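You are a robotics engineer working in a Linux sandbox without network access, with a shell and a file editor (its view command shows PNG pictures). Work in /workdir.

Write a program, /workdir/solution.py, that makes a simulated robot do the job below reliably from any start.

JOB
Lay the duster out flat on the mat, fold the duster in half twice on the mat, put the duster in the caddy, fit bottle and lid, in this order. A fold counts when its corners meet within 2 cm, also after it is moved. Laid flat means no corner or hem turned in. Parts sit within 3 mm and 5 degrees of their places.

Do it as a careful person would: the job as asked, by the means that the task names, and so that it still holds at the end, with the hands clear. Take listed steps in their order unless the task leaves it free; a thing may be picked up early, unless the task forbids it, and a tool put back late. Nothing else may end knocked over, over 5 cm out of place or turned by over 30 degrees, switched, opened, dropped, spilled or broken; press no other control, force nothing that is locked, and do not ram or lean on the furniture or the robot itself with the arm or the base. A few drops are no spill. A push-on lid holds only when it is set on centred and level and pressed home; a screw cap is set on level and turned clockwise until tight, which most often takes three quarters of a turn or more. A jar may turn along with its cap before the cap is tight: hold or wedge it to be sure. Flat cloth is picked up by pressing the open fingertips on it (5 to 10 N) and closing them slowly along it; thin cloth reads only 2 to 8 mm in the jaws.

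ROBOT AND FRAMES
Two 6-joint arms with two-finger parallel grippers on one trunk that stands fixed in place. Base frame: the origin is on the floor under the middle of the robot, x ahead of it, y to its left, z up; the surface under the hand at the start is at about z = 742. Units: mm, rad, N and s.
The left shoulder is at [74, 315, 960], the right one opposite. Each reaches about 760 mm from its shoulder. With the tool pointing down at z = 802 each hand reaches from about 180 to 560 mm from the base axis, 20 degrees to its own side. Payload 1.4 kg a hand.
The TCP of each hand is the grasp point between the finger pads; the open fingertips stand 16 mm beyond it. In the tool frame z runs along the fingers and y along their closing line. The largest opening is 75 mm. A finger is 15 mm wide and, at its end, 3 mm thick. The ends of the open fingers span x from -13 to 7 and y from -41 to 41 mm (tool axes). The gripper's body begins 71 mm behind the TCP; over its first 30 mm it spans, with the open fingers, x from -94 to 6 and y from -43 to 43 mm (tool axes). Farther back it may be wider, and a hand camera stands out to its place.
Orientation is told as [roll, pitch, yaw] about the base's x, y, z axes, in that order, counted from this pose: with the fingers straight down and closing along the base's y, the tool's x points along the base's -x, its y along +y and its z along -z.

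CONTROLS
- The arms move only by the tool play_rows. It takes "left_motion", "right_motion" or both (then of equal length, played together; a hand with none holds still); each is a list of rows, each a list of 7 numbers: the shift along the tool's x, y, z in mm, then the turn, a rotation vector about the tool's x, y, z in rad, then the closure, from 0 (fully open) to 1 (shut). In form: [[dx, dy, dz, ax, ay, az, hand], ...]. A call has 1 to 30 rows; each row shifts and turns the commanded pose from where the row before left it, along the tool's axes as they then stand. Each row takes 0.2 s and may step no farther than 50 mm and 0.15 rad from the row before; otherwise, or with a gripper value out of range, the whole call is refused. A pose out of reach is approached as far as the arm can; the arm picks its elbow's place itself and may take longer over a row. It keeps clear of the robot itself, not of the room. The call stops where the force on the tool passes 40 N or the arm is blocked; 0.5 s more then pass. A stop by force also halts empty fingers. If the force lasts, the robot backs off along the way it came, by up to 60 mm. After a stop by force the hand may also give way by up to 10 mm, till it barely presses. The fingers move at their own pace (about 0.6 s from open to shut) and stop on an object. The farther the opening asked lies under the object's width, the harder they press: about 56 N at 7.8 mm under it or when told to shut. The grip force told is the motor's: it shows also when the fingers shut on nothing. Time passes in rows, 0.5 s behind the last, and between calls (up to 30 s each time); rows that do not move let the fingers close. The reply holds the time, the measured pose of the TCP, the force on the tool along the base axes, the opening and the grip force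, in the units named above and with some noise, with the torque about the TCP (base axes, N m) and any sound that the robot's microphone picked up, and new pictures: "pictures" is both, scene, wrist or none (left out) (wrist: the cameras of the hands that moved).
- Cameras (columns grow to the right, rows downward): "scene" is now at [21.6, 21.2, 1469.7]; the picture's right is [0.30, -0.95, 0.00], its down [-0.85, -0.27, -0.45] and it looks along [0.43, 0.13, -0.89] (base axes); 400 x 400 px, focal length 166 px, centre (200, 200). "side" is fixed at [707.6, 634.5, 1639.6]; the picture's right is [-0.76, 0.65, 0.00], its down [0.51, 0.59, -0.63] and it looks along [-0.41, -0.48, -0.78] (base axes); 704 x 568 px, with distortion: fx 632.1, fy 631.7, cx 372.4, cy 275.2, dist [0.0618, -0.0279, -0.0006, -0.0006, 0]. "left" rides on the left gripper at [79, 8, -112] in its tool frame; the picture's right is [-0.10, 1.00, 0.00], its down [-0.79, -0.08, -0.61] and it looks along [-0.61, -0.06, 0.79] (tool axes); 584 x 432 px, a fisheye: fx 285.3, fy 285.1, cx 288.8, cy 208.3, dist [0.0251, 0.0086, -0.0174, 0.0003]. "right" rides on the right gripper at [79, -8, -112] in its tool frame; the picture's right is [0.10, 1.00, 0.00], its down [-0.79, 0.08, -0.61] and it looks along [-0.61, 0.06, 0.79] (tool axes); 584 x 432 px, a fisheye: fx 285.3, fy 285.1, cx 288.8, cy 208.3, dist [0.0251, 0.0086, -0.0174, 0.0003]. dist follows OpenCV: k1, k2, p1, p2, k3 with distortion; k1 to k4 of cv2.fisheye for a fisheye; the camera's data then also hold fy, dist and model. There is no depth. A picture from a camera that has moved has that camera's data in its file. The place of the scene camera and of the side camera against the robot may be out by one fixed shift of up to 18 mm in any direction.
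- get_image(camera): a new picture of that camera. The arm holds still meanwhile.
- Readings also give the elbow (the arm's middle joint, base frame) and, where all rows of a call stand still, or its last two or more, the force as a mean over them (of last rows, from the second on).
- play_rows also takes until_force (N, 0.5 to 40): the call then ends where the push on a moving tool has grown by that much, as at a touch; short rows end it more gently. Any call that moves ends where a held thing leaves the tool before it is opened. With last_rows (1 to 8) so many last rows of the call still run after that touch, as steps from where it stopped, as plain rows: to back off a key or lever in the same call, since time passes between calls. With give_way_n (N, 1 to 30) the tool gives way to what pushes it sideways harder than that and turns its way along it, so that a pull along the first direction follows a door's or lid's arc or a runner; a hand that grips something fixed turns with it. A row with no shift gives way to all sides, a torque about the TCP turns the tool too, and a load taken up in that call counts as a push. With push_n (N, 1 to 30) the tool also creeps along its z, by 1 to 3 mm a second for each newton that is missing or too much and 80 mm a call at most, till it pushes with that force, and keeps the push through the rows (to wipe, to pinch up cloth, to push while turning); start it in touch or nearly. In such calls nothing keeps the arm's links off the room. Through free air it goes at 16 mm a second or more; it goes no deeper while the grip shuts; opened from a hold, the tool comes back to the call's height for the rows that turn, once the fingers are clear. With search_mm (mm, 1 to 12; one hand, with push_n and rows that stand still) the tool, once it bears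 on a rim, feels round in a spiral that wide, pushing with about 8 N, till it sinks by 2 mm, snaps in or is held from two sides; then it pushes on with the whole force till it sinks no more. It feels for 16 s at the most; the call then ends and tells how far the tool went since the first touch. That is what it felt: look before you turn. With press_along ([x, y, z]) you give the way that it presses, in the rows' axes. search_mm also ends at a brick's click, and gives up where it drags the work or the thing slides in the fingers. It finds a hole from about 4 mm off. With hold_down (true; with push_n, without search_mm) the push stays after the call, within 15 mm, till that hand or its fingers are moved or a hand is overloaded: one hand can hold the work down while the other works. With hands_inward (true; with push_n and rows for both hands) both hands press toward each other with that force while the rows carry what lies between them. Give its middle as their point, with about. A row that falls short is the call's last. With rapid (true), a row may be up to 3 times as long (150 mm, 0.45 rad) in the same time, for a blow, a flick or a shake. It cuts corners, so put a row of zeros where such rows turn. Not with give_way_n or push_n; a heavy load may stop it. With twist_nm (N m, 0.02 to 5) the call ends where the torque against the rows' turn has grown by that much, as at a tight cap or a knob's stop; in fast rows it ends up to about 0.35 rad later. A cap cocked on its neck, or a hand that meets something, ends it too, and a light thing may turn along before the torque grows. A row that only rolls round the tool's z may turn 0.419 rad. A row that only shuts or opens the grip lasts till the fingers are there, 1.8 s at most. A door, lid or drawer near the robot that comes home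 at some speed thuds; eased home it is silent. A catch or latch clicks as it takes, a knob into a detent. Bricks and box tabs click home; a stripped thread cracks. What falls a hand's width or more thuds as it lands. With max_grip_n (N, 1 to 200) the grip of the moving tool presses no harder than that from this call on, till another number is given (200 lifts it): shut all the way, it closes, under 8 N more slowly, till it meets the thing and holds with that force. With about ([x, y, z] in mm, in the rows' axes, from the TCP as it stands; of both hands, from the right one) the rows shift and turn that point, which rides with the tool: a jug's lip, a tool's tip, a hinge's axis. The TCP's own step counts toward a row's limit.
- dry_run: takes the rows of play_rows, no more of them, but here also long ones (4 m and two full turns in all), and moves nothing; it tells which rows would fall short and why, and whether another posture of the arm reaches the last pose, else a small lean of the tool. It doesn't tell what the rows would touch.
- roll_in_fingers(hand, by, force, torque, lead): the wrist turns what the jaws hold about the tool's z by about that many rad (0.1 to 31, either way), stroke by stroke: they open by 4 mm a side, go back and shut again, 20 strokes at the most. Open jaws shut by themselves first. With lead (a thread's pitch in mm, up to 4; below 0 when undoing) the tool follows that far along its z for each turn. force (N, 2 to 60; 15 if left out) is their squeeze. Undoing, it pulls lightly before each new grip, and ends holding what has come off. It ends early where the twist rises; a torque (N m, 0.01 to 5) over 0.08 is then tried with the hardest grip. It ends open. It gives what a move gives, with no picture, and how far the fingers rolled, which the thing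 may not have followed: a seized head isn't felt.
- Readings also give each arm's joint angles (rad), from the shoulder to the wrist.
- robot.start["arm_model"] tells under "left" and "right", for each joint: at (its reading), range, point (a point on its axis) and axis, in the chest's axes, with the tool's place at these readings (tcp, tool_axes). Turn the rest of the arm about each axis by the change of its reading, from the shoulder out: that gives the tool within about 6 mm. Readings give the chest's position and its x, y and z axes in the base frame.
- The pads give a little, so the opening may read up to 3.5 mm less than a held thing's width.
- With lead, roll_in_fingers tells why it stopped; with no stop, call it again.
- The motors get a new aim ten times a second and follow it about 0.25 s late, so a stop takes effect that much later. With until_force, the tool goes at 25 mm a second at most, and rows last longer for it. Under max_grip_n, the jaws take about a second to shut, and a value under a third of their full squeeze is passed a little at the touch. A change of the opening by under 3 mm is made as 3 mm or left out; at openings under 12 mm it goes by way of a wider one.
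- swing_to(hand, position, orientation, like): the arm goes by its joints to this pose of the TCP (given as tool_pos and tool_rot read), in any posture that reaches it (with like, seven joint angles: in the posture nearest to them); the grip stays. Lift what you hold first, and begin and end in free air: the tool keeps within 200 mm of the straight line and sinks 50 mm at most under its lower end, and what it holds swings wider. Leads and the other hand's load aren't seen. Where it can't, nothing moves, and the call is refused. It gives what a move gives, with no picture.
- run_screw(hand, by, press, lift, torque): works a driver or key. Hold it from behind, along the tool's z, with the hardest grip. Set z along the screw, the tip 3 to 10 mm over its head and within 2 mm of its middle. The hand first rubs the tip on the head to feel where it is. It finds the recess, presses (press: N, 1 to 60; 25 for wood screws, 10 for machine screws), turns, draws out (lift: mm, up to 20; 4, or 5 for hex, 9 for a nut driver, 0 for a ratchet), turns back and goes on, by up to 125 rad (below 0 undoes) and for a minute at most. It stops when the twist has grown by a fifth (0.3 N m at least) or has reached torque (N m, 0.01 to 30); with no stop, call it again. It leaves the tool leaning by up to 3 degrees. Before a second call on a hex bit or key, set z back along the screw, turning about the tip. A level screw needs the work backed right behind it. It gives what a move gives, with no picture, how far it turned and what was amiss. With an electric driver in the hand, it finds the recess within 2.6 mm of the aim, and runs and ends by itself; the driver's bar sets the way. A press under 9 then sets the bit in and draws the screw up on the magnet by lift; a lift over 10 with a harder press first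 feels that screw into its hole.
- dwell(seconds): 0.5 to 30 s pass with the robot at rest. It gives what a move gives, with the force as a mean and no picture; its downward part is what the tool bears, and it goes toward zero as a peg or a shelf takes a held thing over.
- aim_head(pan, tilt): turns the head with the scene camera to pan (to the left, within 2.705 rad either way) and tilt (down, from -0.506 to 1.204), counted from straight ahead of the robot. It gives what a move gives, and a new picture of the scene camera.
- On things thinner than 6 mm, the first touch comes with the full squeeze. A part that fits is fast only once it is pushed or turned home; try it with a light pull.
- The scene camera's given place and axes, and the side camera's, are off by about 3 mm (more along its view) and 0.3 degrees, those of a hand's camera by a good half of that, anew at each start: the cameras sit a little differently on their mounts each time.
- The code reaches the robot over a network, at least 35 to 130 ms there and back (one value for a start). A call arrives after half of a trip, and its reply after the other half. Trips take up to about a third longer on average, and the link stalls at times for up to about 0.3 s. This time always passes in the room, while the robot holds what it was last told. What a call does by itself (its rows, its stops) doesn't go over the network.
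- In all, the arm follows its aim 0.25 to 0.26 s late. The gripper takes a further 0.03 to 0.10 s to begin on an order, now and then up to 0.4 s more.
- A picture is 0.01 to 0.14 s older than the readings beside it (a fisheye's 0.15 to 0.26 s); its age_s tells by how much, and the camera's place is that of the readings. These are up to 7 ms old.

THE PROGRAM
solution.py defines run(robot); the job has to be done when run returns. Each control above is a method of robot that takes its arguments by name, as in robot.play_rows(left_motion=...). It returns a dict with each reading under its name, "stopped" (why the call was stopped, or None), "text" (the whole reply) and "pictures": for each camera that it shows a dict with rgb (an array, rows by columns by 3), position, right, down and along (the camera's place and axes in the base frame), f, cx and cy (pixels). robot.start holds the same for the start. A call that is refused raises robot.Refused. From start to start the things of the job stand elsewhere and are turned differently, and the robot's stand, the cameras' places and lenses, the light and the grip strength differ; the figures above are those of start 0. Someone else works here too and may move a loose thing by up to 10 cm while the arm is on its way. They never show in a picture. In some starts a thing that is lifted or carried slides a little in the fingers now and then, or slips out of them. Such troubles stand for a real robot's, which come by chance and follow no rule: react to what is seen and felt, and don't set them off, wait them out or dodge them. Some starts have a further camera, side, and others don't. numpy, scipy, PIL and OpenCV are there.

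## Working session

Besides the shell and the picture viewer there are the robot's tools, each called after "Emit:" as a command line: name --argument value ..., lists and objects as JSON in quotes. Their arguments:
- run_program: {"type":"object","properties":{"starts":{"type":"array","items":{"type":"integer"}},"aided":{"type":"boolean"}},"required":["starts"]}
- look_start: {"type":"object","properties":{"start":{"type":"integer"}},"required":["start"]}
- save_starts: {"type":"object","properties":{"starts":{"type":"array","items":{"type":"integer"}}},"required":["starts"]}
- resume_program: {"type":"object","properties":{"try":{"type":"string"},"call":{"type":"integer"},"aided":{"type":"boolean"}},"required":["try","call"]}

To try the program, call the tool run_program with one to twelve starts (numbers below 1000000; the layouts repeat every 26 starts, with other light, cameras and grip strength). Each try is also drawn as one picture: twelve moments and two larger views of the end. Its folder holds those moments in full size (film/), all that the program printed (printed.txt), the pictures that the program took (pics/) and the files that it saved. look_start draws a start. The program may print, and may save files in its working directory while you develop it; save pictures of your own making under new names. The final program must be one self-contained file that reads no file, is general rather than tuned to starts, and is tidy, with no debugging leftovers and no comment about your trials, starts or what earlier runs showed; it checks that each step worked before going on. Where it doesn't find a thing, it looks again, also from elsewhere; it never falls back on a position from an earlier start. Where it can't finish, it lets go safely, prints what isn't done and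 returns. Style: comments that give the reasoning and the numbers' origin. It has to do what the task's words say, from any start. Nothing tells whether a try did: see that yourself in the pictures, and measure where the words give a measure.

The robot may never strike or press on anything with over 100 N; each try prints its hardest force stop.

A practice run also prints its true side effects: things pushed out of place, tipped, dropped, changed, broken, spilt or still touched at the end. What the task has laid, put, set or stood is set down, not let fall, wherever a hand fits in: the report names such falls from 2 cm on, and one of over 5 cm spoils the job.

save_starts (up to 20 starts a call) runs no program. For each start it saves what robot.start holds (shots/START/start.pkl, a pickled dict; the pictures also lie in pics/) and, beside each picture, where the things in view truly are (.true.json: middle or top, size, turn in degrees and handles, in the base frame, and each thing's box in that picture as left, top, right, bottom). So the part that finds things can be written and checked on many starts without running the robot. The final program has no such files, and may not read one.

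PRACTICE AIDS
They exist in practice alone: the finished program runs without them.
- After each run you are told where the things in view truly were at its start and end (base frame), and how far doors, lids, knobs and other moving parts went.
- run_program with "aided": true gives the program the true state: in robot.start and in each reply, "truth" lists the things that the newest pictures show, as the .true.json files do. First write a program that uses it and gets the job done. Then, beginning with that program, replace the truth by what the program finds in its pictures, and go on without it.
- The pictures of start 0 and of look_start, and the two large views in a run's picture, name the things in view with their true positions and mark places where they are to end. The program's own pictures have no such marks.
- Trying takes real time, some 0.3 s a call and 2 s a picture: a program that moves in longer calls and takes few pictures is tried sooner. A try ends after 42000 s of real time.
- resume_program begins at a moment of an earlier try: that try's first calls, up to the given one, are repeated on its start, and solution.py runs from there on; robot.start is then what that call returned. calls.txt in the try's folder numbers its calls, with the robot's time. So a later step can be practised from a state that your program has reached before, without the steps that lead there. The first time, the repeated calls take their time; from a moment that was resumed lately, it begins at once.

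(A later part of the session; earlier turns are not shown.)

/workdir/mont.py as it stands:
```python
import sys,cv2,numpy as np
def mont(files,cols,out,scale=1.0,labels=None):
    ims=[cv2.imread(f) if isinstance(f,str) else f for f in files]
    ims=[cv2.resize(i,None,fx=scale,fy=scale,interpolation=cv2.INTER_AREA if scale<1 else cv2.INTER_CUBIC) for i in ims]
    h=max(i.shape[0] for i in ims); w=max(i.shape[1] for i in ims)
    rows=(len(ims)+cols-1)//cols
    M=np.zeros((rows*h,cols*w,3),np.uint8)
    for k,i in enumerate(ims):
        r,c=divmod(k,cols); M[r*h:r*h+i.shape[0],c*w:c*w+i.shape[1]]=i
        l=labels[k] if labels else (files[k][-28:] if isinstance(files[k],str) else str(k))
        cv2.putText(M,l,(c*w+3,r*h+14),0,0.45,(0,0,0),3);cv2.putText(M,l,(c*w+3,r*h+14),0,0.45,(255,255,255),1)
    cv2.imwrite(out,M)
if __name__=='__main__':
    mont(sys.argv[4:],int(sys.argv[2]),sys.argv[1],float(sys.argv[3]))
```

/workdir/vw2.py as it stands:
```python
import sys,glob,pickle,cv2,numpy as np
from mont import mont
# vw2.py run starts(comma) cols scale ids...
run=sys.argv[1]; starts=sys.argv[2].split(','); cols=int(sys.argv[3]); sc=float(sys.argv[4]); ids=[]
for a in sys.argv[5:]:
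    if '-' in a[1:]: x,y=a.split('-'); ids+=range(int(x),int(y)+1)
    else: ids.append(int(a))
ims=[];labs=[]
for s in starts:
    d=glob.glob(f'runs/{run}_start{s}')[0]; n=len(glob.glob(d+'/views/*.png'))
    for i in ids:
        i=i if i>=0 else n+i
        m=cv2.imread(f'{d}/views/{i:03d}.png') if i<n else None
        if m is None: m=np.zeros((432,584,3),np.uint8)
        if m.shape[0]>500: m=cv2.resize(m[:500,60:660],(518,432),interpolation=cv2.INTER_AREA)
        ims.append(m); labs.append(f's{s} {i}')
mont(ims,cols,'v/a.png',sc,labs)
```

View /workdir/v/a.png

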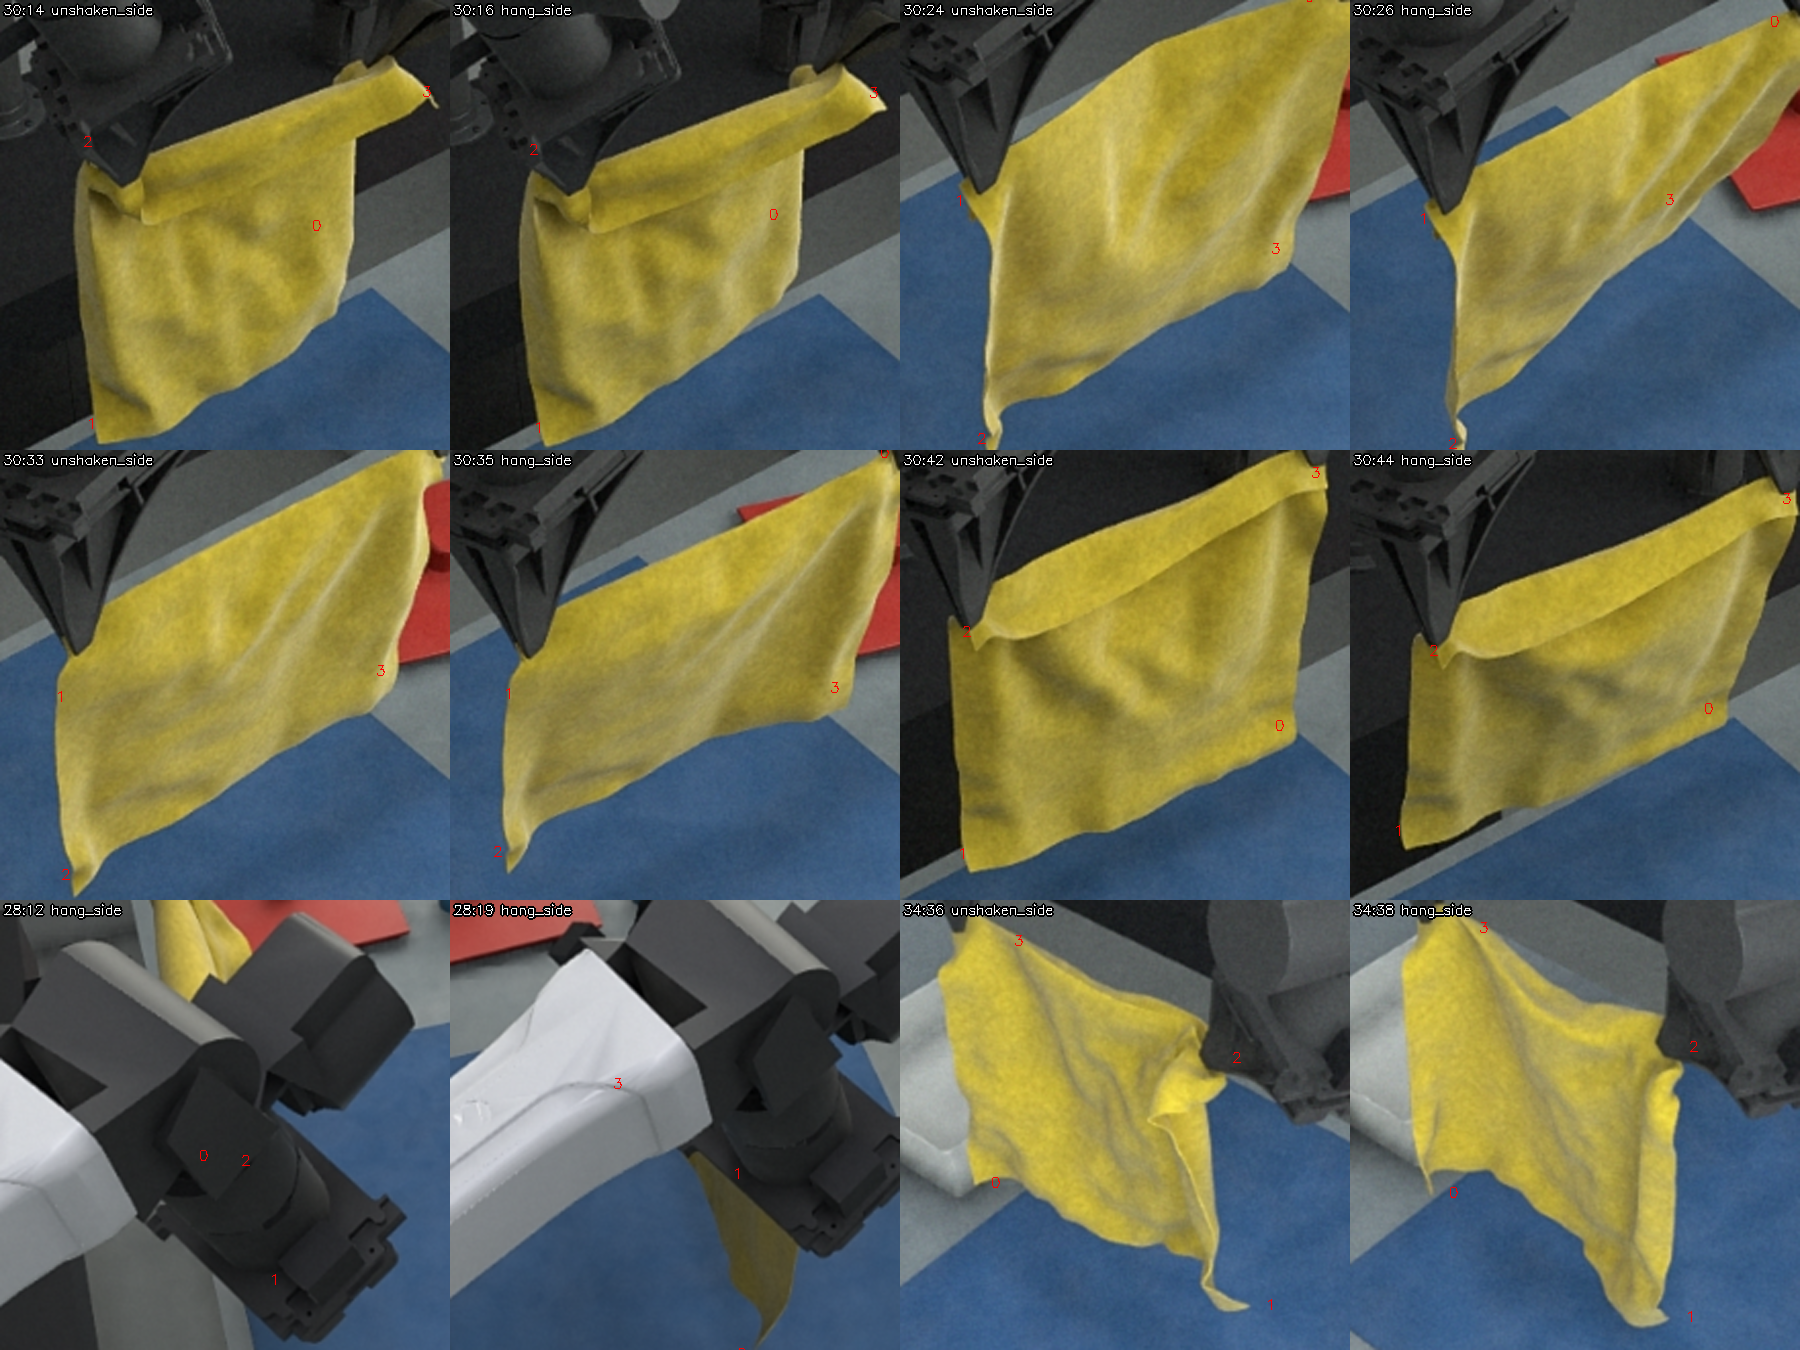

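```bash
cd /workdir; sed -n '/ROUND 0/,/ROUND 2/p' runs/013_start32/dev.txt | cut -c1-210; sed -n '/FLATTEN ENDED/,$p' runs/013_start28/dev.txt | cut -c1-200
```

```text
[19 35s] ROUND 0 spread 0.17 true 0.20 top 798.00 gaps [ 80.5 145.7  63.4 120.5  71.8 190.3] unseen 0 [0.11, 0.11, 0.08, 0.07, 0.06, 0.05] style 2
[19 35s] flat? [ 94.9 169. ] stray -29.05 21.49 short 12.37 out -111.87 yaw 0.15
[19 35s] pair 0.02 0.02
[22 43s] view 9 pinch left 294 [-4.5 -0.7 -1.7 -0.1 -0.4 -0.2] [[451, 24, 746], [493, -43, 761], [436, 91, 767], [462, 144, 744]] 0.20
[26 48s] PINCH left Corner [427.9  41.8 754. ] q 0.11 angle 1.87 own 0 37.52 bite 48 draw -24.00 cost 0.51 yaw 30 pitch -0.00 shift [-0.5  0.3  0. ] err [-1.2 -2.9  7.5] F [-2.1  1.5 10.3]
[27 50s] shut [8.8] [24.4]
[28 51s] lifted [7.3]
[34 71s] view 10 look_at right 282 [ 0.9 -0.4  0.2 -0.  -0.1 -0.1] [[331, 198, 799], [286, 216, 743], [383, 183, 772], [351, 148, 754]] 0.12
[34 71s] second 0.00 [(0.03, 109)]
[38 76s] view 11 opened left 0 [0. 0. 0. 0. 0. 0.] [[328, 188, 750], [282, 215, 745], [387, 135, 758], [350, 147, 743]] 0.14
[38 76s]   tips left [366.8 235.8 751.3] w 70.40
[41 83s] view 12 look_at left 206 [ 0.1  0.4  0.1  0.  -0.1 -0. ] [[328, 186, 753], [282, 214, 743], [386, 134, 758], [350, 147, 743]] 0.16
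[42 83s] view 13 look_at right 350 [-0.5  1.2 -0.5  0.1  0.2  0.1] [[328, 186, 753], [282, 214, 743], [386, 134, 758], [350, 147, 743]] 0.16
[42 83s] ROUND 1 spread 0.18 true 0.16 top 807.00 gaps [ 54.8 132.1  41.1  45.9  78.1  95.5] unseen 0 [0.11, 0.08, 0.06, 0.05, 0.05, 0.03] style 0
[42 83s] flat? [121.9 129.6] stray -22.16 29.99 short 30.16 out 54.52 yaw 0.45
[45 90s] view 14 pinch left 241 [-2.5  0.5  0.3 -0.1  0.2 -0. ] [[328, 186, 753], [282, 214, 743], [386, 134, 758], [350, 147, 743]] 0.16
[45 90s] not there {'left': None}
[47 92s] view 15 pinch left 254 [-0.4 -0.5  0.  -0.   0.1 -0.2] [[328, 186, 753], [282, 214, 743], [386, 134, 758], [350, 147, 743]] 0.16
[51 97s] PINCH left Corner [289.7 259.6 744. ] q 0.11 angle 2.44 own 1 32.16 bite 44 draw -22.00 cost 0.21 yaw -32 pitch -0.00 shift [ 19.7 -13.5   0. ] err [-1.1  0.7  7.3] F [ 0.7 -0.3 13.8]
[52 99s] shut [6.0] [40.5]
[53 100s] lifted [5.2]
[59 122s] view 16 look_at right 286 [ 0.8 -0.4  0.1 -0.  -0.1 -0.1] [[337, 177, 798], [316, 212, 743], [370, 152, 837], [394, 134, 765]] 0.13
[59 122s] second 0.03 [(0.03, 117)]
[61 125s] view 17 pinch right 233 [-1.  -0.3 -0.3 -0.   0.1  0.1] [[337, 177, 798], [316, 212, 743], [370, 152, 837], [393, 134, 764]] 0.12
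[61 125s] not there {'right': None}
[63 127s] view 18 pinch right 231 [-0.7 -0.2 -0.   0.   0.1  0. ] [[337, 177, 798], [316, 212, 743], [370, 152, 836], [393, 134, 764]] 0.12
[63 127s] not there {'right': None}
[65 129s] view 19 pinch right 230 [-0.3  0.4  0.2  0.1 -0.1  0.1] [[337, 177, 798], [316, 212, 743], [370, 152, 836], [393, 134, 764]] 0.13
[65 129s] not there {'right': None}
[69 134s] view 20 opened left 0 [0. 0. 0. 0. 0. 0.] [[344, 169, 756], [314, 212, 743], [362, 128, 773], [387, 129, 743]] 0.16
[69 134s]   tips left [312.9 223.5 757.9] w 64.10
[72 140s] view 21 look_at left 227 [ 0.2  0.3  0.2  0.  -0.   0. ] [[345, 175, 754], [331, 246, 747], [338, 109, 770], [386, 129, 743]] 0.16
[73 140s] view 22 look_at right 355 [-0.3  1.5 -0.4  0.   0.1  0.1] [[345, 175, 754], [331, 246, 747], [338, 109, 770], [386, 129, 743]] 0.16
[73 140s] ROUND 2 spread 0.18 true 0.16 top 813.00 gaps [ 72.7 139.1  58.6  62.6  68.3 129.3] unseen 0 [0.37, 0.18, 0.15, 0.13, 0.07, 0.04] style 1
[137 260s] FLATTEN ENDED 0.91
[137 260s] STATE flat137
[139 268s] view 32 pinch left 239 [ 0.4 -0.5 -0.4 -0.  -0.  -0. ] [[288, 184, 743], [284, -102, 744], [578, -81, 743], [547, 204, 743]] 0.92
[140 268s] view 33 pinch right 412 [ 0.1  0.2  0.7  0.2 -0.1 -0. ] [[288, 184, 743], [284, -102, 744], [578, -81, 743], [547, 204, 743]] 0.92
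[144 273s] PINCH left Spot [413.9 195.9 744. ] q 0.00 angle 0.00 own 3 128.10 bite 44.00 draw 0.00 cost 0.00 yaw -85 pitch -0.00 shift [-0.2  2.   0. ] err [-1.9  0.6 -0.4] F [0.6 0.4 7.2]
[144 273s] PINCH right Spot [439.1 -94.5 744. ] q 0.00 angle 0.00 own 2 135.20 bite 44.00 draw 0.00 cost 0.00 yaw 94 pitch -0.00 shift [ 0. -0.  0.] err [-0.  -0.7  2.8] F [-2.1 -1.9  8. ]
[145 275s] shut [2.2, 2.2] [52.0, 51.9]
[146 276s] lifted [2.2, 2.2]
[146 276s] drape [442.5  98. ] twist 1.06 way [-41.2 -91.1] run 230 width 263.43 cost 2.01
[148 279s] view 34 draped_side   [[412, 200, 760], [430, -95, 758], [438, -93, 785], [410, 186, 793]] 0.11
[152 291s] view 35 laid left 0 [0. 0. 0. 0. 0. 0.] [[354, 243, 754], [623, 117, 743], [610, 89, 744], [352, 211, 746]] 0.54
[152 291s]   tips left [306.1 105.6 754.6] w 2.10
[153 291s] view 36 laid right 0 [0. 0. 0. 0. 0. 0.] [[354, 243, 754], [623, 117, 743], [610, 89, 744], [352, 211, 746]] 0.54
[153 291s]   tips right [541.2  -4.5 755. ] w 2.10
[157 303s] view 37 look_at left 302 [-0.3  0.3 -0.3 -0.2  0.   0. ] [[355, 244, 754], [623, 117, 743], [610, 90, 745], [353, 211, 746]] 0.56
[158 303s] view 38 look_at right 241 [ 0.5 -0.2  0.2 -0.   0.  -0. ] [[355, 244, 754], [623, 117, 743], [610, 90, 745], [353, 211, 746]] 0.56
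[158 303s] FOLD size [159.5 292.7] at [452.1 111.4] yaw -2.02 stray -4.78 4.49 spread 0.54 gaps [296.8  30.  284.1  34.  298.  285.9] top 761.00 open 0.56
[158 303s] DONE fold1
[158 303s] STATE strip158
[161 310s] view 39 pinch right 259 [-1.  -1.5 -0.3  0.1 -0.   0.1] [[355, 244, 754], [623, 117, 743], [610, 90, 745], [353, 211, 746]] 0.56
[165 315s] PINCH right Spot [417.4  39.7 744. ] q 0.00 angle 0.00 own 3 182.85 bite 44.00 draw 0.00 cost 0.48 yaw 64 pitch 0.60 shift [-0. -0.  0.] err [ 1.5 -1.2  4.3] F [-0.5  0.1  8.9]
[166 317s] shut [4.9] [7.4]
[167 319s] lifted [2.5]
[169 322s] view 40 tent right 0 [0. 0. 0. 0. 0. 0.] [[359, 213, 752], [591, 96, 743], [568, 74, 746], [363, 179, 746]] 0.40
[169 322s]   tips right [436.   72.4 838.1] w 2.50
[170 322s] view 41 tent_side   [[359, 213, 752], [590, 96, 743], [568, 74, 746], [363, 179, 746]] 0.40
[170 322s] TENT 100 30 4 70 gap 34.95
[172 326s] view 42 pinch left 247 [ 0.6  0.  -0.2 -0.1 -0.1  0. ] [[360, 214, 751], [590, 96, 743], [567, 74, 746], [363, 179, 746]] 0.39
[176 331s] PINCH left Spot [479.5 167.9 744. ] q 0.00 angle 0.00 own 3 116.17 bite 70 draw 0.00 cost 0.48 yaw -115 pitch 0.60 shift [-4.8 -9.9  0. ] err [0.4 0.8 3.3] F [-2.  -0.2  7.4]
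[177 334s] shut [3.8] [19.0]
[178 335s] lifted [3.6]
[179 335s] view 43 tent left 0 [0. 0. 0. 0. 0. 0.] [[406, 204, 749], [555, 127, 743], [537, 105, 750], [398, 171, 748]] 0.27
[179 335s]   tips left [464.  136.4 766. ] w 3.60
[180 335s] view 44 tent_side   [[407, 204, 749], [555, 127, 743], [537, 105, 750], [397, 171, 748]] 0.28
[184 340s] view 45 opened left 0 [0. 0. 0. 0. 0. 0.] [[383, 203, 754], [571, 104, 743], [549, 84, 749], [375, 171, 746]] 0.33
[184 340s]   tips left [454.9 138.7 750.3] w 70.10
[187 342s] view 46 tent right 0 [0. 0. 0. 0. 0. 0.] [[383, 203, 754], [571, 104, 743], [549, 84, 747], [375, 171, 746]] 0.33
[187 342s]   tips right [435.2  74.7 841.8] w 2.50
[188 342s] view 47 tent_side   [[383, 203, 754], [571, 104, 743], [549, 84, 747], [375, 171, 746]] 0.33
[188 342s] TENT 100 50 4 70 gap 21.38
[190 344s] view 48 pinch left 199 [-0.4 -0.3 -0.1  0.  -0.  -0.1] [[383, 203, 754], [571, 104, 743], [549, 84, 747], [375, 171, 746]] 0.33
[194 349s] PINCH left Spot [479.5 167.9 744. ] q 0.00 angle 0.00 own 0 106.47 bite 70 draw 0.00 cost 0.48 yaw -115 pitch 0.60 shift [1.3 2.7 0. ] err [-0.7 -0.5  3.5] F [-1.7  0.5  7.7]
[195 351s] shut [4.1] [12.9]
[196 353s] lifted [3.9]
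[197 353s] view 49 tent left 0 [0. 0. 0. 0. 0. 0.] [[421, 198, 753], [546, 132, 743], [534, 107, 748], [408, 168, 748]] 0.24
[197 353s]   tips left [462.1 135.5 765.5] w 3.90
[198 353s] view 50 tent_side   [[421, 198, 753], [545, 133, 743], [534, 108, 747], [407, 168, 748]] 0.24
[198 353s] drape [460.  50.] twist 0.00 way [ 90.  -43.6] run 240 width 99.02 cost 0.79
[200 356s] view 51 draped_side   [[464, 179, 815], [473, 168, 814], [510, 156, 841], [456, 165, 845]] 0.12
[204 368s] view 52 laid left 0 [0. 0. 0. 0. 0. 0.] [[513, 141, 751], [518, 124, 743], [552, 105, 743], [493, 121, 748]] 0.16
[204 368s]   tips left [528.3  68.5 756.9] w 3.90
[205 368s] view 53 laid right 0 [0. 0. 0. 0. 0. 0.] [[513, 141, 750], [518, 124, 743], [552, 105, 743], [493, 121, 748]] 0.16
[205 368s]   tips right [485.1  -7.9 763.1] w 2.40
[209 380s] view 54 look_at left 168 [-0.5 -0.7 -0.1 -0.1  0.  -0. ] [[537, 147, 746], [526, 129, 743], [557, 107, 743], [511, 129, 745]] 0.26
[210 380s] view 55 look_at right 169 [ 0.5 -1.1 -0.2 -0.1 -0.1 -0.1] [[537, 147, 746], [526, 129, 743], [557, 107, 743], [511, 129, 745]] 0.26
[210 380s] FOLD size [149.3 147.9] at [524.7  44.3] yaw -0.84 stray -16.08 12.82 spread 0.25 gaps [21.3 38.  51.  31.6 44.8 15.1] top 777.00 open 0.26
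[210 380s] DONE fold2
[210 380s] STATE packet210
[213 387s] view 56 look_at right 186 [-0.3  0.2  0.3  0.   0.  -0. ] [[537, 147, 746], [526, 129, 743], [557, 107, 743], [511, 129, 745]] 0.26
[215 392s] view 57 pinch right 281 [ 0.1 -0.9  0.1  0.  -0.1 -0.1] [[537, 147, 746], [526, 129, 743], [557, 107, 743], [511, 129, 745]] 0.26
[219 397s] PINCH right Spot [574.8 -11.1 744. ] q 0.00 angle 0.00 own 2 105.94 bite 50 draw 25.00 cost 0.40 yaw 42 pitch 0.50 shift [-10.7  11.9   0. ] err [ 1.  -2.5  1.6] F [4.3 3.4 8.6]
[220 400s] shut [9.4] [52.2]
[221 401s] lifted [8.5]
[222 401s] view 58 tent right 0 [0. 0. 0. 0. 0. 0.] [[516, 154, 749], [513, 142, 743], [543, 124, 743], [500, 125, 750]] 0.22
[222 401s]   tips right [538.3  28.3 755.2] w 8.50
[223 401s] view 59 tent_side   [[516, 154, 749], [513, 141, 743], [543, 124, 743], [500, 125, 750]] 0.22
[225 405s] view 60 carried_side   [[464, -21, 745], [456, -34, 743], [464, -62, 743], [436, -34, 746]] 0.14
[227 408s] view 61 carried_side   [[485, -110, 764], [476, -122, 767], [472, -125, 761], [458, -116, 774]] 0.17
[229 411s] view 62 inside right 0 [0. 0. 0. 0. 0. 0.] [[477, -180, 753], [470, -195, 745], [461, -191, 745], [448, -193, 754]] 0.19
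[229 411s]   tips right [ 433.4 -292.1  765.2] w 5.50
[230 411s] view 63 inside_side   [[477, -180, 753], [470, -195, 745], [461, -191, 745], [448, -193, 754]] 0.19
[234 419s] view 64 look_at right 182 [ 0.4  1.1  0.2  0.  -0.  -0.1] [[478, -177, 752], [471, -192, 745], [462, -189, 745], [449, -190, 753]] 0.24
[234 419s] FOLD size [161.9 135. ] at [ 414.5 -262.2] yaw 0.21 stray -12.73 8.88 spread 0.26 gaps [18.   9.5 15.3 31.8 21.2 23.5] top 782.00 open 0.24
[234 419s] DONE away
```

```bash
cd /workdir; python3 vw2.py 013 28 4 0.8 35 37 40 42 43 48 49 52 53 54 58 60 61 62 63 64
```

```text
(no output)
```

View /workdir/v/a.png

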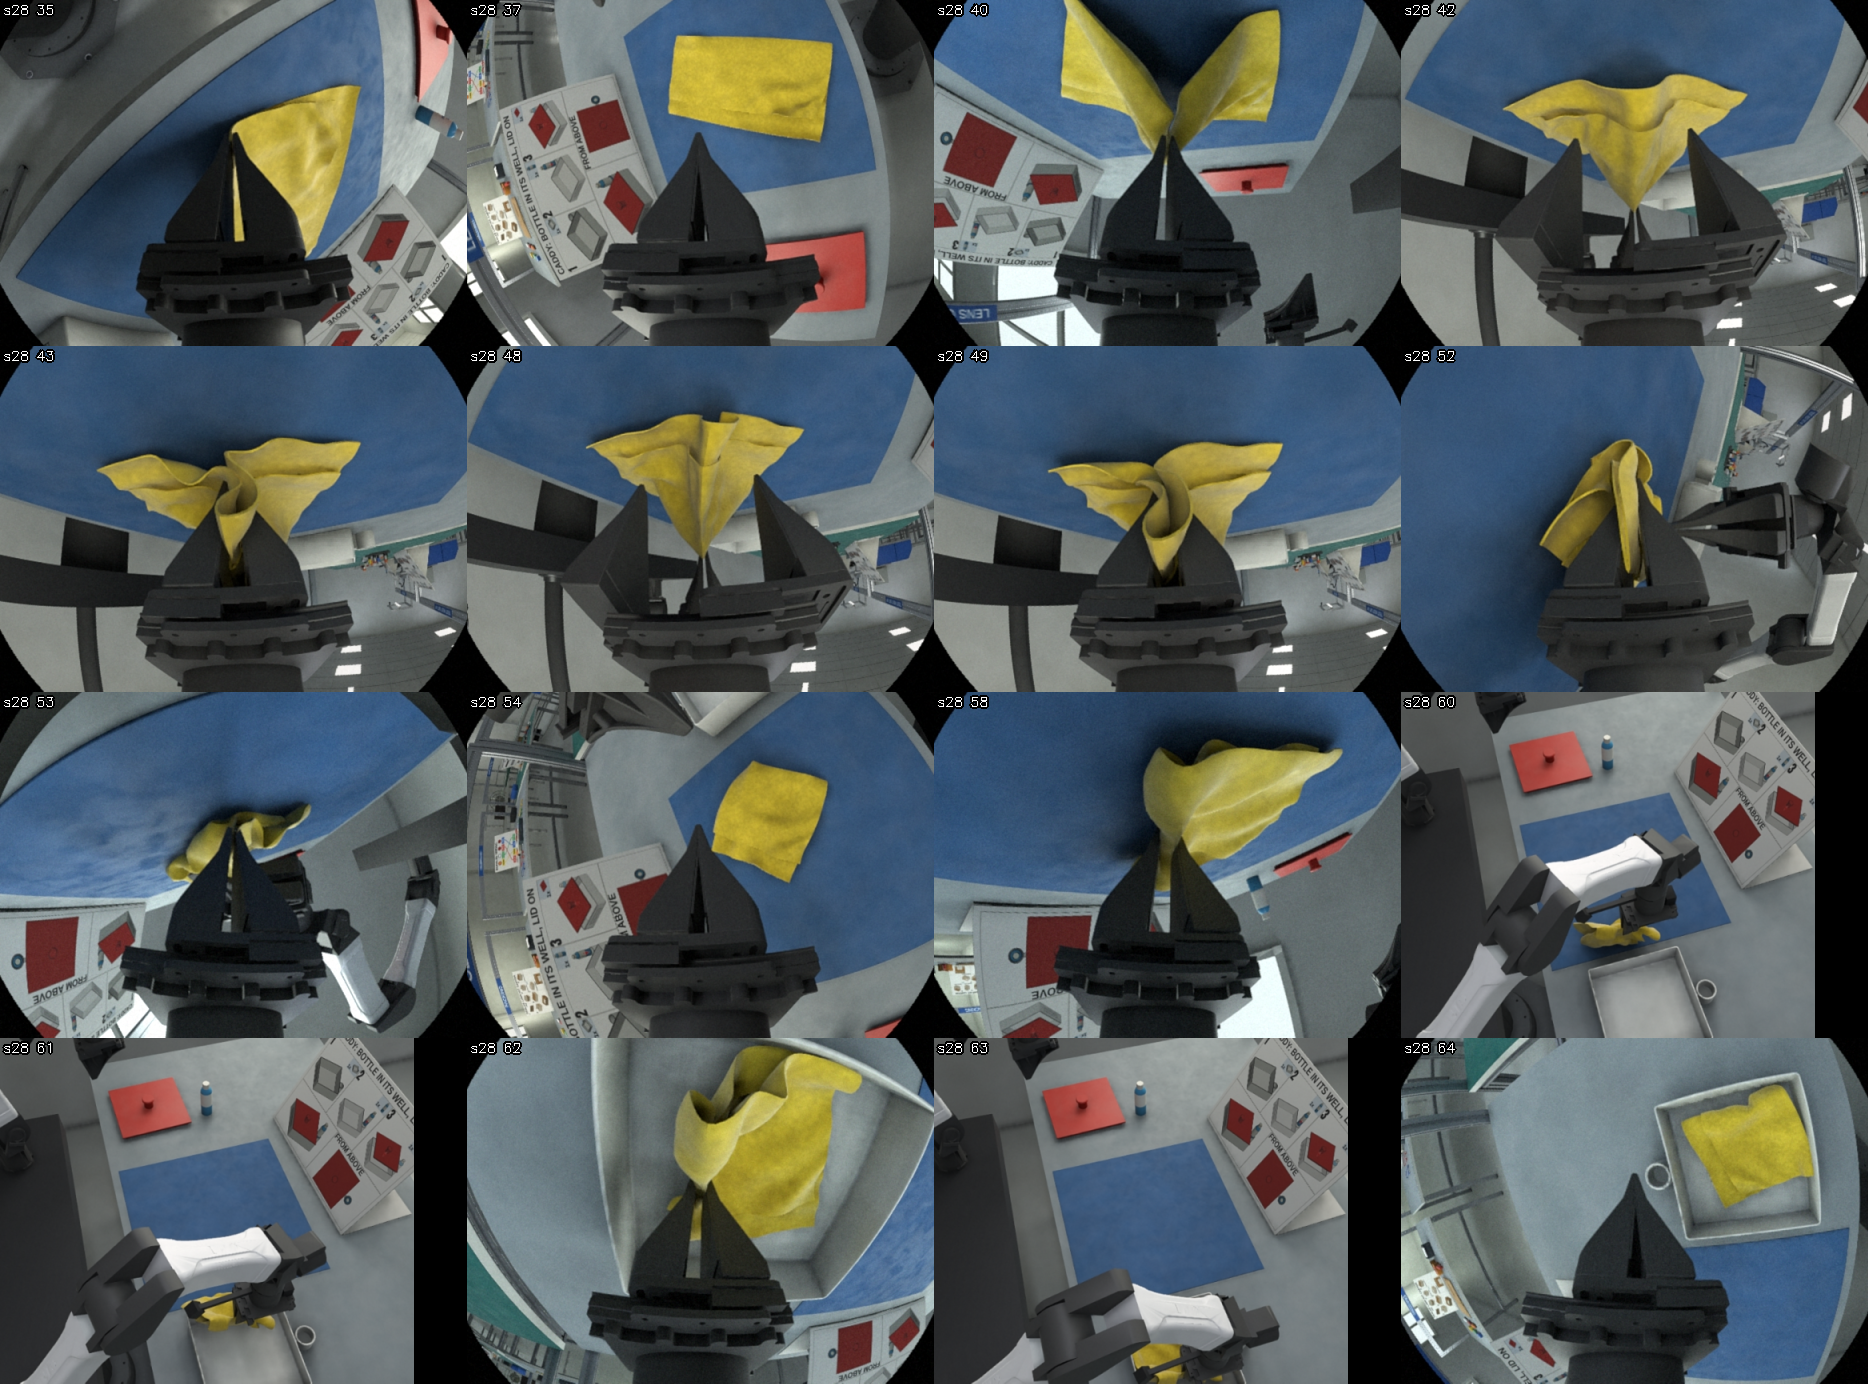

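```bash
cd /workdir; for s in 30 34; do sed -n '/FLATTEN ENDED/,/FAILED/p' runs/013_start$s/dev.txt | grep -v "  tips" | cut -c1-200; done
```

```text
[161 269s] FLATTEN ENDED 0.90
[161 269s] STATE flat161
[163 274s] view 49 pinch left 456 [-0.5  1.4 -0.   0.   0.1  0.1] [[295, 154, 750], [295, -140, 743], [591, -125, 744], [585, 140, 743]] 0.91
[164 274s] view 50 pinch right 454 [-0.   0.6  0.1  0.   0.  -0. ] [[295, 154, 750], [295, -140, 743], [591, -125, 744], [585, 140, 743]] 0.91
[168 279s] PINCH left Spot [414.9 149.9 744. ] q 0.00 angle 0.00 own 0 130.37 bite 44.00 draw 0.00 cost 0.00 yaw -89 pitch -0.00 shift [-0.  1.  0.] err [-4.2  1.1 -0.3] F [ 2.7 -1.6  8.2]
[168 279s] PINCH right Spot [ 417.4 -139.5  744. ] q 0.00 angle 0.00 own 1 132.90 bite 44.00 draw 0.00 cost 0.00 yaw 90 pitch -0.00 shift [ 0. -2.  0.] err [-2.9 -1.9 -0.7] F [-1.   1.   7.5]
[169 281s] shut [2.4, 2.4] [55.7, 55.5]
[170 283s] lifted [2.4, 2.4]
[170 283s] drape [390.  -0.] twist -0.86 way [ 66.1 -75. ] run 160 width 262.45 cost 1.28
[172 286s] view 51 draped_side   [[417, 152, 789], [428, -139, 791], [442, -145, 760], [424, 150, 757]] 0.09
[175 294s] view 52 laid left 0 [0. 0. 0. 0. 0. 0.] [[477, 139, 750], [259, -53, 745], [233, -36, 743], [457, 163, 743]] 0.52
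[176 294s] view 53 laid right 0 [0. 0. 0. 0. 0. 0.] [[478, 139, 751], [259, -53, 745], [233, -36, 743], [457, 163, 743]] 0.52
[180 303s] view 54 look_at left 238 [-0.3 -0.2 -0.1 -0.  -0.  -0. ] [[478, 139, 751], [258, -52, 745], [233, -35, 743], [457, 163, 743]] 0.55
[181 303s] view 55 look_at right 260 [ 1.1 -1.3  0.9  0.1  0.   0. ] [[478, 139, 751], [258, -52, 745], [233, -35, 743], [457, 163, 743]] 0.55
[181 303s] FOLD size [158.4 295.5] at [386.9   5.1] yaw -0.85 stray -3.57 3.30 spread 0.54 gaps [291.4  30.3 299.   32.9 300.6 293. ] top 756.00 open 0.55
[181 303s] DONE fold1
[181 303s] STATE strip181
[184 313s] view 56 pinch right 254 [ 0.2 -0.7  0.   0.   0.   0.1] [[478, 139, 751], [258, -52, 745], [233, -35, 743], [457, 163, 743]] 0.55
[188 318s] PINCH right Spot [439.4 -54.2 744. ] q 0.00 angle 0.00 own 1 182.30 bite 44.00 draw 0.00 cost 0.48 yaw 131 pitch 0.60 shift [-9.9 11.2  0. ] err [ 1.5 -1.2  2.8] F [4.5 2.  8.7]
[189 320s] shut [7.6] [19.6]
[190 322s] lifted [2.0]
[192 323s] view 57 tent right 0 [0. 0. 0. 0. 0. 0.] [[481, 126, 751], [271, -60, 745], [242, -42, 743], [460, 157, 743]] 0.52
[193 323s] view 58 tent_side   [[481, 126, 751], [271, -60, 745], [242, -42, 743], [460, 157, 743]] 0.52
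[193 323s] TENT 12 0 6 46 gap -4.02
[195 327s] view 59 pinch left 212 [ 0.  -0.8  0.4 -0.1  0.  -0.1] [[481, 126, 751], [271, -60, 745], [242, -42, 743], [460, 157, 743]] 0.52
[199 332s] PINCH left Spot [334.5  64.3 744. ] q 0.00 angle 0.00 own 1 144.97 bite 46 draw -23.00 cost 0.00 yaw 41 pitch -0.00 shift [ 2.7 -3.   0. ] err [-5.7  3.4 -1.9] F [ 1.2 -0.5  7.2]
[200 334s] shut [1.6] [55.9]
[201 336s] lifted [1.6]
[202 336s] view 60 tent left 0 [0. 0. 0. 0. 0. 0.] [[477, 124, 750], [272, -61, 755], [258, -47, 780], [446, 147, 751]] 0.44
[203 336s] view 61 tent_side   [[476, 124, 749], [272, -61, 755], [257, -45, 778], [446, 147, 747]] 0.44
[207 340s] view 62 opened left 0 [0. 0. 0. 0. 0. 0.] [[477, 125, 749], [270, -60, 745], [246, -37, 743], [448, 148, 743]] 0.49
[210 344s] view 63 tent right 0 [0. 0. 0. 0. 0. 0.] [[477, 98, 750], [300, -70, 745], [268, -57, 743], [465, 133, 744]] 0.41
[211 344s] view 64 tent_side   [[477, 98, 750], [300, -70, 745], [268, -57, 743], [465, 133, 744]] 0.41
[211 344s] TENT 100 50 4 70 gap -16.29
[213 348s] view 65 pinch left 276 [-0.1  0.4 -0.4  0.  -0.   0.1] [[477, 97, 750], [301, -70, 745], [269, -58, 743], [465, 132, 744]] 0.40
[214 350s] SHORT ['row 6 (row 6: the arm would meet the other arm; short by 7.0 mm and 0.0 rad)']
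[214 350s] FAILED cloth left hand out of reach, approached as far as the arm can
[136 274s] FLATTEN ENDED 0.94
[136 274s] STATE flat136
[138 279s] view 43 pinch left 280 [-0.4  0.8  0.1 -0.1 -0.   0. ] [[493, -159, 752], [549, 130, 743], [279, 124, 751], [216, -90, 754]] 0.96
[139 279s] view 44 pinch right 339 [ 0.2  0.8 -0.2  0.1 -0.   0.1] [[493, -159, 752], [549, 130, 743], [279, 124, 751], [216, -90, 754]] 0.96
[143 285s] PINCH left Spot [403.4 154.1 744. ] q 0.00 angle 0.00 own 2 135.71 bite 44.00 draw 0.00 cost 0.02 yaw 77 pitch -0.00 shift [0.4 2.  0. ] err [0.3 0.  3.9] F [ 3.8  0.  10.1]
[143 285s] PINCH right Spot [ 344.8 -128.9  744. ] q 0.00 angle 0.00 own 3 140.95 bite 44.00 draw 0.00 cost 0.00 yaw 78 pitch -0.00 shift [-0. -0.  0.] err [-3.9 -1.1  1.9] F [-1.7 -1.7  9.8]
[144 287s] shut [2.2, 2.2] [57.9, 57.8]
[145 289s] lifted [2.2, 2.2]
[145 289s] drape [390.   48.2] twist -0.65 way [ 65.6 -75.4] run 160 width 261.06 cost 0.93
[147 292s] view 45 draped_side   [[362, -131, 772], [396, 148, 774], [409, 115, 783], [337, -117, 783]] 0.10
[151 301s] view 46 laid left 0 [0. 0. 0. 0. 0. 0.] [[233, 8, 743], [455, 195, 747], [431, 166, 748], [249, 7, 756]] 0.48
[152 301s] view 47 laid right 0 [0. 0. 0. 0. 0. 0.] [[233, 8, 743], [455, 195, 747], [431, 166, 748], [249, 7, 756]] 0.48
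[156 311s] view 48 look_at left 299 [-0.1 -0.   0.7 -0.1 -0.  -0. ] [[233, 8, 743], [455, 195, 747], [432, 165, 748], [249, 7, 756]] 0.50
[157 311s] view 49 look_at right 274 [ 0.4 -0.9 -0.1 -0.1 -0.  -0.1] [[233, 8, 743], [455, 195, 747], [432, 165, 748], [249, 7, 756]] 0.50
[157 311s] FOLD size [145.9 293.7] at [385.2  51.2] yaw -0.85 stray -8.19 6.72 spread 0.49 gaps [290.3  37.8 241.9  20.6 253.5 279. ] top 765.00 open 0.50
[157 311s] DONE fold1
[157 311s] STATE strip157
[160 321s] view 50 pinch right 300 [ 0.7  0.1 -0.7  0.3 -0.3  0.1] [[233, 8, 743], [455, 195, 747], [432, 165, 748], [249, 7, 756]] 0.50
[164 326s] PINCH right Spot [433.1  -3.8 744. ] q 0.00 angle 0.00 own 2 153.12 bite 44.00 draw 0.00 cost 0.48 yaw 131 pitch 0.60 shift [-13.1  15.1   0. ] err [1.2 1.  3.2] F [2.5 2.1 9.9]
[165 328s] shut [1.8] [57.9]
[166 330s] lifted [1.8]
[168 332s] view 51 tent right 0 [0. 0. 0. 0. 0. 0.] [[244, 1, 743], [465, 181, 754], [436, 154, 745], [266, 2, 756]] 0.43
[169 332s] view 52 tent_side   [[244, 0, 743], [465, 181, 754], [436, 154, 745], [266, 2, 756]] 0.43
[169 332s] TENT 70 30 4 56 gap 3.88
[171 335s] view 53 pinch left 283 [ 0.5  1.2 -0.6  0.1 -0.1  0.2] [[244, 0, 743], [465, 181, 754], [436, 154, 745], [267, 3, 757]] 0.43
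[175 340s] PINCH left Spot [342.2 100.5 744. ] q 0.00 angle 0.00 own 2 103.35 bite 56 draw 0.00 cost 0.48 yaw -48 pitch 0.60 shift [-5.3  6.   0. ] err [ 1.6 -1.1  6.9] F [-0.4  2.7 11.5]
[176 342s] shut [3.3] [58.4]
[177 344s] lifted [3.3]
[178 344s] view 54 tent left 0 [0. 0. 0. 0. 0. 0.] [[253, 14, 743], [443, 172, 753], [418, 140, 745], [284, 24, 757]] 0.38
[179 344s] view 55 tent_side   [[253, 14, 743], [443, 172, 752], [417, 140, 745], [284, 24, 757]] 0.38
[183 349s] view 56 opened left 0 [0. 0. 0. 0. 0. 0.] [[251, 12, 743], [445, 172, 749], [414, 139, 747], [277, 21, 755]] 0.38
[186 352s] view 57 tent right 0 [0. 0. 0. 0. 0. 0.] [[254, 9, 743], [446, 170, 753], [413, 140, 745], [280, 19, 756]] 0.36
[187 352s] view 58 tent_side   [[254, 9, 743], [446, 170, 753], [413, 140, 745], [280, 19, 756]] 0.36
[187 352s] TENT 100 50 4 70 gap -32.23
[189 354s] view 59 pinch left 247 [-0.4 -0.  -0.3  0.   0.  -0. ] [[254, 9, 743], [447, 169, 752], [413, 140, 745], [280, 19, 756]] 0.36
[190 356s] SHORT ['row 3 (row 3: the arm would meet the other arm; short by 12.0 mm and 0.0 rad)']
[190 356s] FAILED cloth left hand out of reach, approached as far as the arm can
```

```bash
cd /workdir; python3 - <<'E'
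import cv2
from mont import mont
L=[(30,52),(30,56),(30,57),(30,59),(30,60),(30,65),(34,50),(34,51),(34,53),(34,54),(34,59),(28,39)]
mont([cv2.imread(f'runs/013_start{s}/views/{i:03d}.png')[:300,40:544] for s,i in L],4,'v/a.png',0.95,[f'{s}:{i}' for s,i in L])
E
```

```text
(no output)
```

View /workdir/v/a.png

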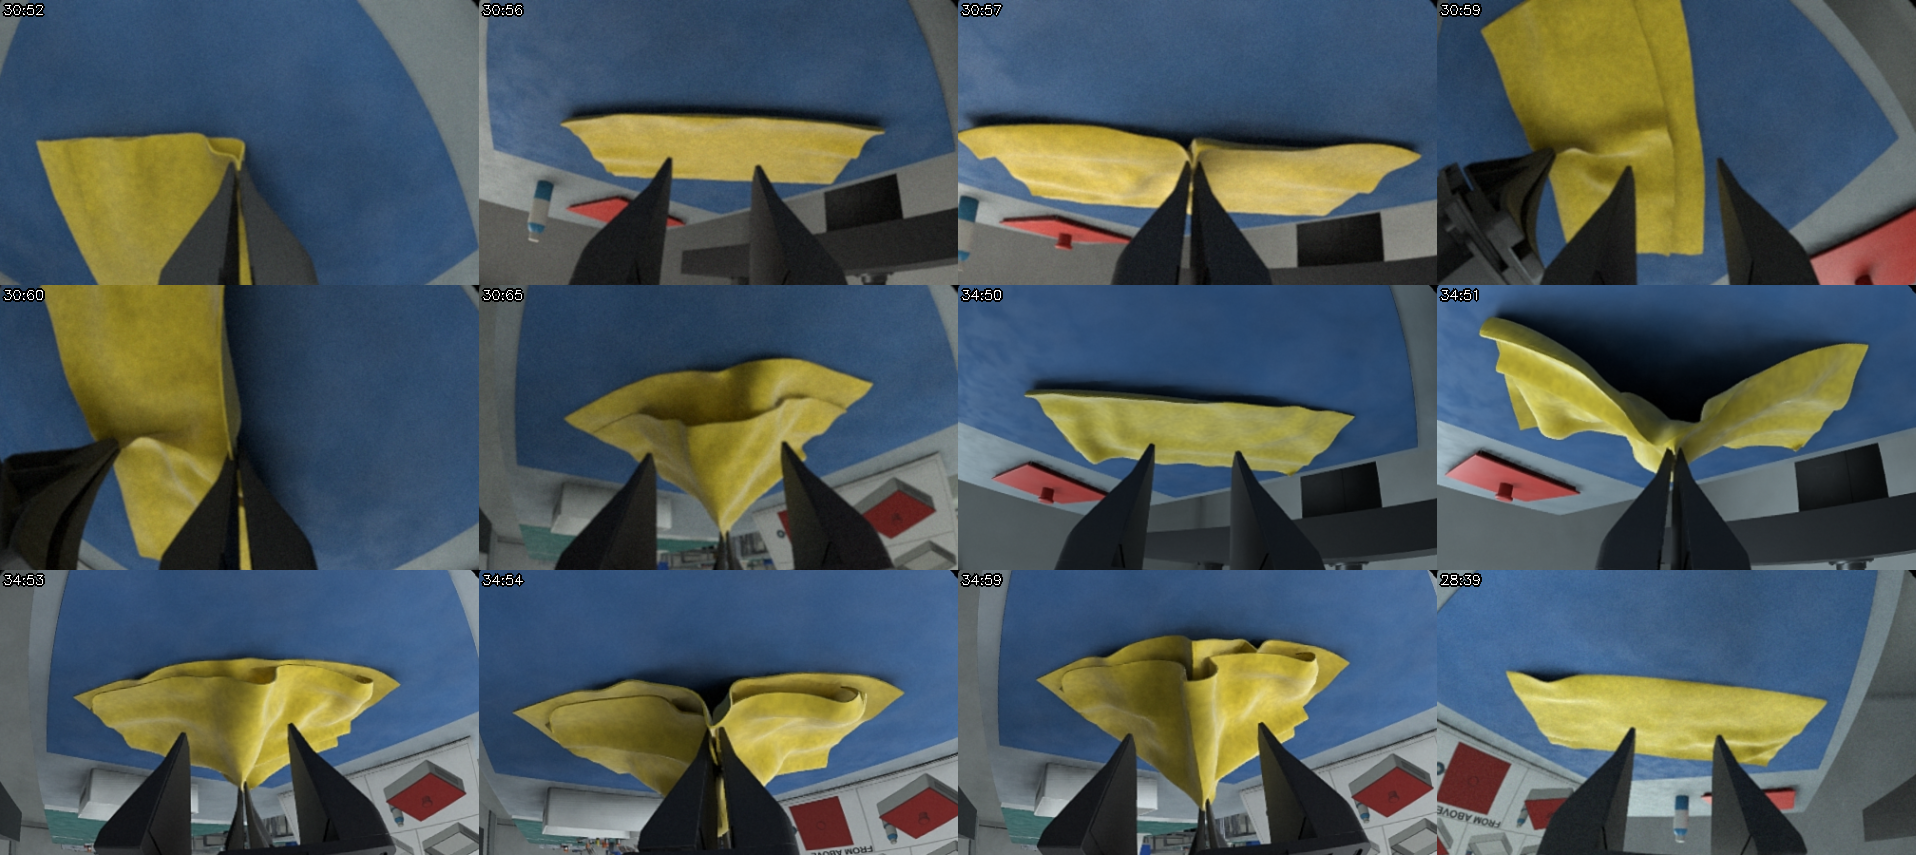

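```bash
cd /workdir; cat e7.py; ls runs | cut -c1-3 | uniq -c; ls runs/012*/; head -c 1500 runs/012_start*/printed.txt | head -30
```

```text
def P(*a):
    with open('dev.txt','a') as f: f.write(' '.join(str(x) for x in a)+'\n')
def show(tag,r):
    P('====',tag,[k for k in r if k not in('pictures',)]); P(r['text'])
def rows_to(arm,poses,c=0.):
    out=[]; cur=arm.sent
    for p,R in poses:
        out.append([float(v) for v in [*(cur[1].T@(p-cur[0])),*turn_vector(cur[1].T@R),c]]); cur=(p,R)
    return out
def run(robot):
    rig=Rig(robot); v=DEV['var']
    rig.mat=Square((450,50),0,210); rig.room={}
    for a in rig.arms.values(): a.calibration.mean[:]=0
    park(rig,SIDE,still=2)
    L,R=rig.arms['left'],rig.arms['right']
    if v==0:
        # out of reach
        rig.swing({'left':Stance((450,300,900),0)},still=2)
        P('sent',L.sent[0],'read',L.read[0])
        r=robot.dry_run(left_motion=[[-40,0,0,0,0,0,0]]*8); show('dry reach',r)
        r=robot.play_rows(left_motion=[[-40,0,0,0,0,0,0]]*8); show('reach',r)
        r=robot.play_rows(left_motion=[[0,0,0,0,0,0,0]]*3); show('still',r)
        r=robot.play_rows(left_motion=[[40,0,0,0,0,0,0]]*3+[[0,0,0,0,0,0,0]]*2); show('back 120',r)
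        # out and back in one call
        r=robot.play_rows(left_motion=[[-40,0,0,0,0,0,0]]*6+[[40,0,0,0,0,0,0]]*6+[[0,0,0,0,0,0,0]]*2); show('out and back',r)
        r=robot.swing_to(hand='left',position=[400,300,900],orientation=[0,0,0]); show('swing',r)
        r=robot.play_rows(left_motion=[[0,0,0,0,0,0,0]]*3); show('still',r)
        r=robot.play_rows(left_motion=[[0,0,-20,0,0,0,0]]+[[0,0,0,0,0,0,0]]*2); show('up20',r)
        r=robot.swing_to(hand='left',position=[400,200,900],orientation=[0,0,0]); 
        r=robot.swing_to(hand='right',position=[400,-200,900],orientation=[0,0,0]); show('swing2',r)
        a=[[0,-20,0,0,0,0,0]]*10; b=[[0,20,0,0,0,0,0]]*10
        try: r=robot.dry_run(left_motion=a,right_motion=b); show('dry together',r)
        except robot.Refused as e: P('refused',e)
        r=robot.play_rows(left_motion=a,right_motion=b); show('together',r)
        r=robot.play_rows(left_motion=b[:5]+[[0]*7]*2,right_motion=a[:5]+[[0]*7]*2); show('apart 100 each',r)
        r=robot.swing_to(hand='left',position=[300,200,900],orientation=[0,0,0]); 
        r=robot.play_rows(left_motion=[[20,0,0,0,0,0,0]]*12); show('toward trunk',r)
    else:
        # two-hand poses: how near may the hands come?
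        rng=np.random.default_rng(v); data=[]; t0=time.time()
        for k in range(260):
            if v==1:
                x=rng.uniform(250,520); y=rng.uniform(-60,120); z=rng.choice([745,760,850,900]); pit=rng.uniform(0,.7); tw=rng.choice([0,0,.4,-.4,.78,-.78])
                d=along(np.pi/2+tw); mk=lambda w:{h:Stance(at(np.array([x,y])+s*d*w/2,z),heading(-s*d),pit).leant(h,0) for h,s in SIDE.items()}
            elif v==2:
                x=rng.uniform(200,560); y=rng.uniform(-80,140); z=rng.uniform(745,1060); tw=rng.uniform(-.9,.9); d=along(np.pi/2+tw)
                yw={h:bearing(h,(x,y))+rng.uniform(-1.7,1.7) for h in SIDE}; pit={h:rng.uniform(-.3,.5) for h in SIDE}
                mk=lambda w:{h:Stance(at(np.array([x,y])+s*d*w/2,z),yw[h],pit[h]).pose(h) for h,s in SIDE.items()}
            else:
                y=rng.uniform(-60,100); z=rng.uniform(750,1060); w=rng.uniform(250,330)
                yw={h:-s*rng.choice([np.pi/2,rng.uniform(-.5,2)]) for h,s in SIDE.items()}
                mk=lambda u:{h:Stance((u-20,y+s*w/2,z),yw[h],0).pose(h) for h,s in SIDE.items()}
            ws=np.r_[np.linspace(420,40,27)] if v<3 else np.linspace(420,100,27)
            poses=[mk(w_) for w_ in ws]
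            ok=[all(reaches(h,*p[h],spare=5,margin=.02) for h in SIDE) for p in poses]
            if sum(ok)<12: continue
            poses=[p for p,o in zip(poses,ok) if o]; ws=ws[np.array(ok)]
            try: r=robot.dry_run(**{h+'_motion':rows_to(rig.arms[h],[p[h] for p in poses]) for h in SIDE})
            except robot.Refused as e: P('refused',e); continue
            data.append((ws,poses,{k_:x_ for k_,x_ in r.items() if k_!='pictures'}))
            if len(data)<4: show('dry',r)
            if time.time()-t0>400: break
        pickle.dump(data,open('dry.pkl','wb')); P(len(data),time.time()-t0)
      1 003
      3 004
      3 005
      1 006
      1 007
     12 008
     12 009
     12 010
     12 011
      4 012
     12 013
runs/012_start0/:
calls.txt
dev.txt
film
film.png
pics
printed.txt
solution.py

runs/012_start1/:
calls.txt
dev.txt
dry.pkl
film
film.png
pics
printed.txt
solution.py

runs/012_start2/:
calls.txt
dev.txt
dry.pkl
film
film.png
pics
printed.txt
solution.py

runs/012_start3/:
calls.txt
dev.txt
dry.pkl
film
film.png
pics
printed.txt
solution.py
==> runs/012_start0/printed.txt <==

==> runs/012_start1/printed.txt <==

==> runs/012_start2/printed.txt <==

==> runs/012_start3/printed.txt <==
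```

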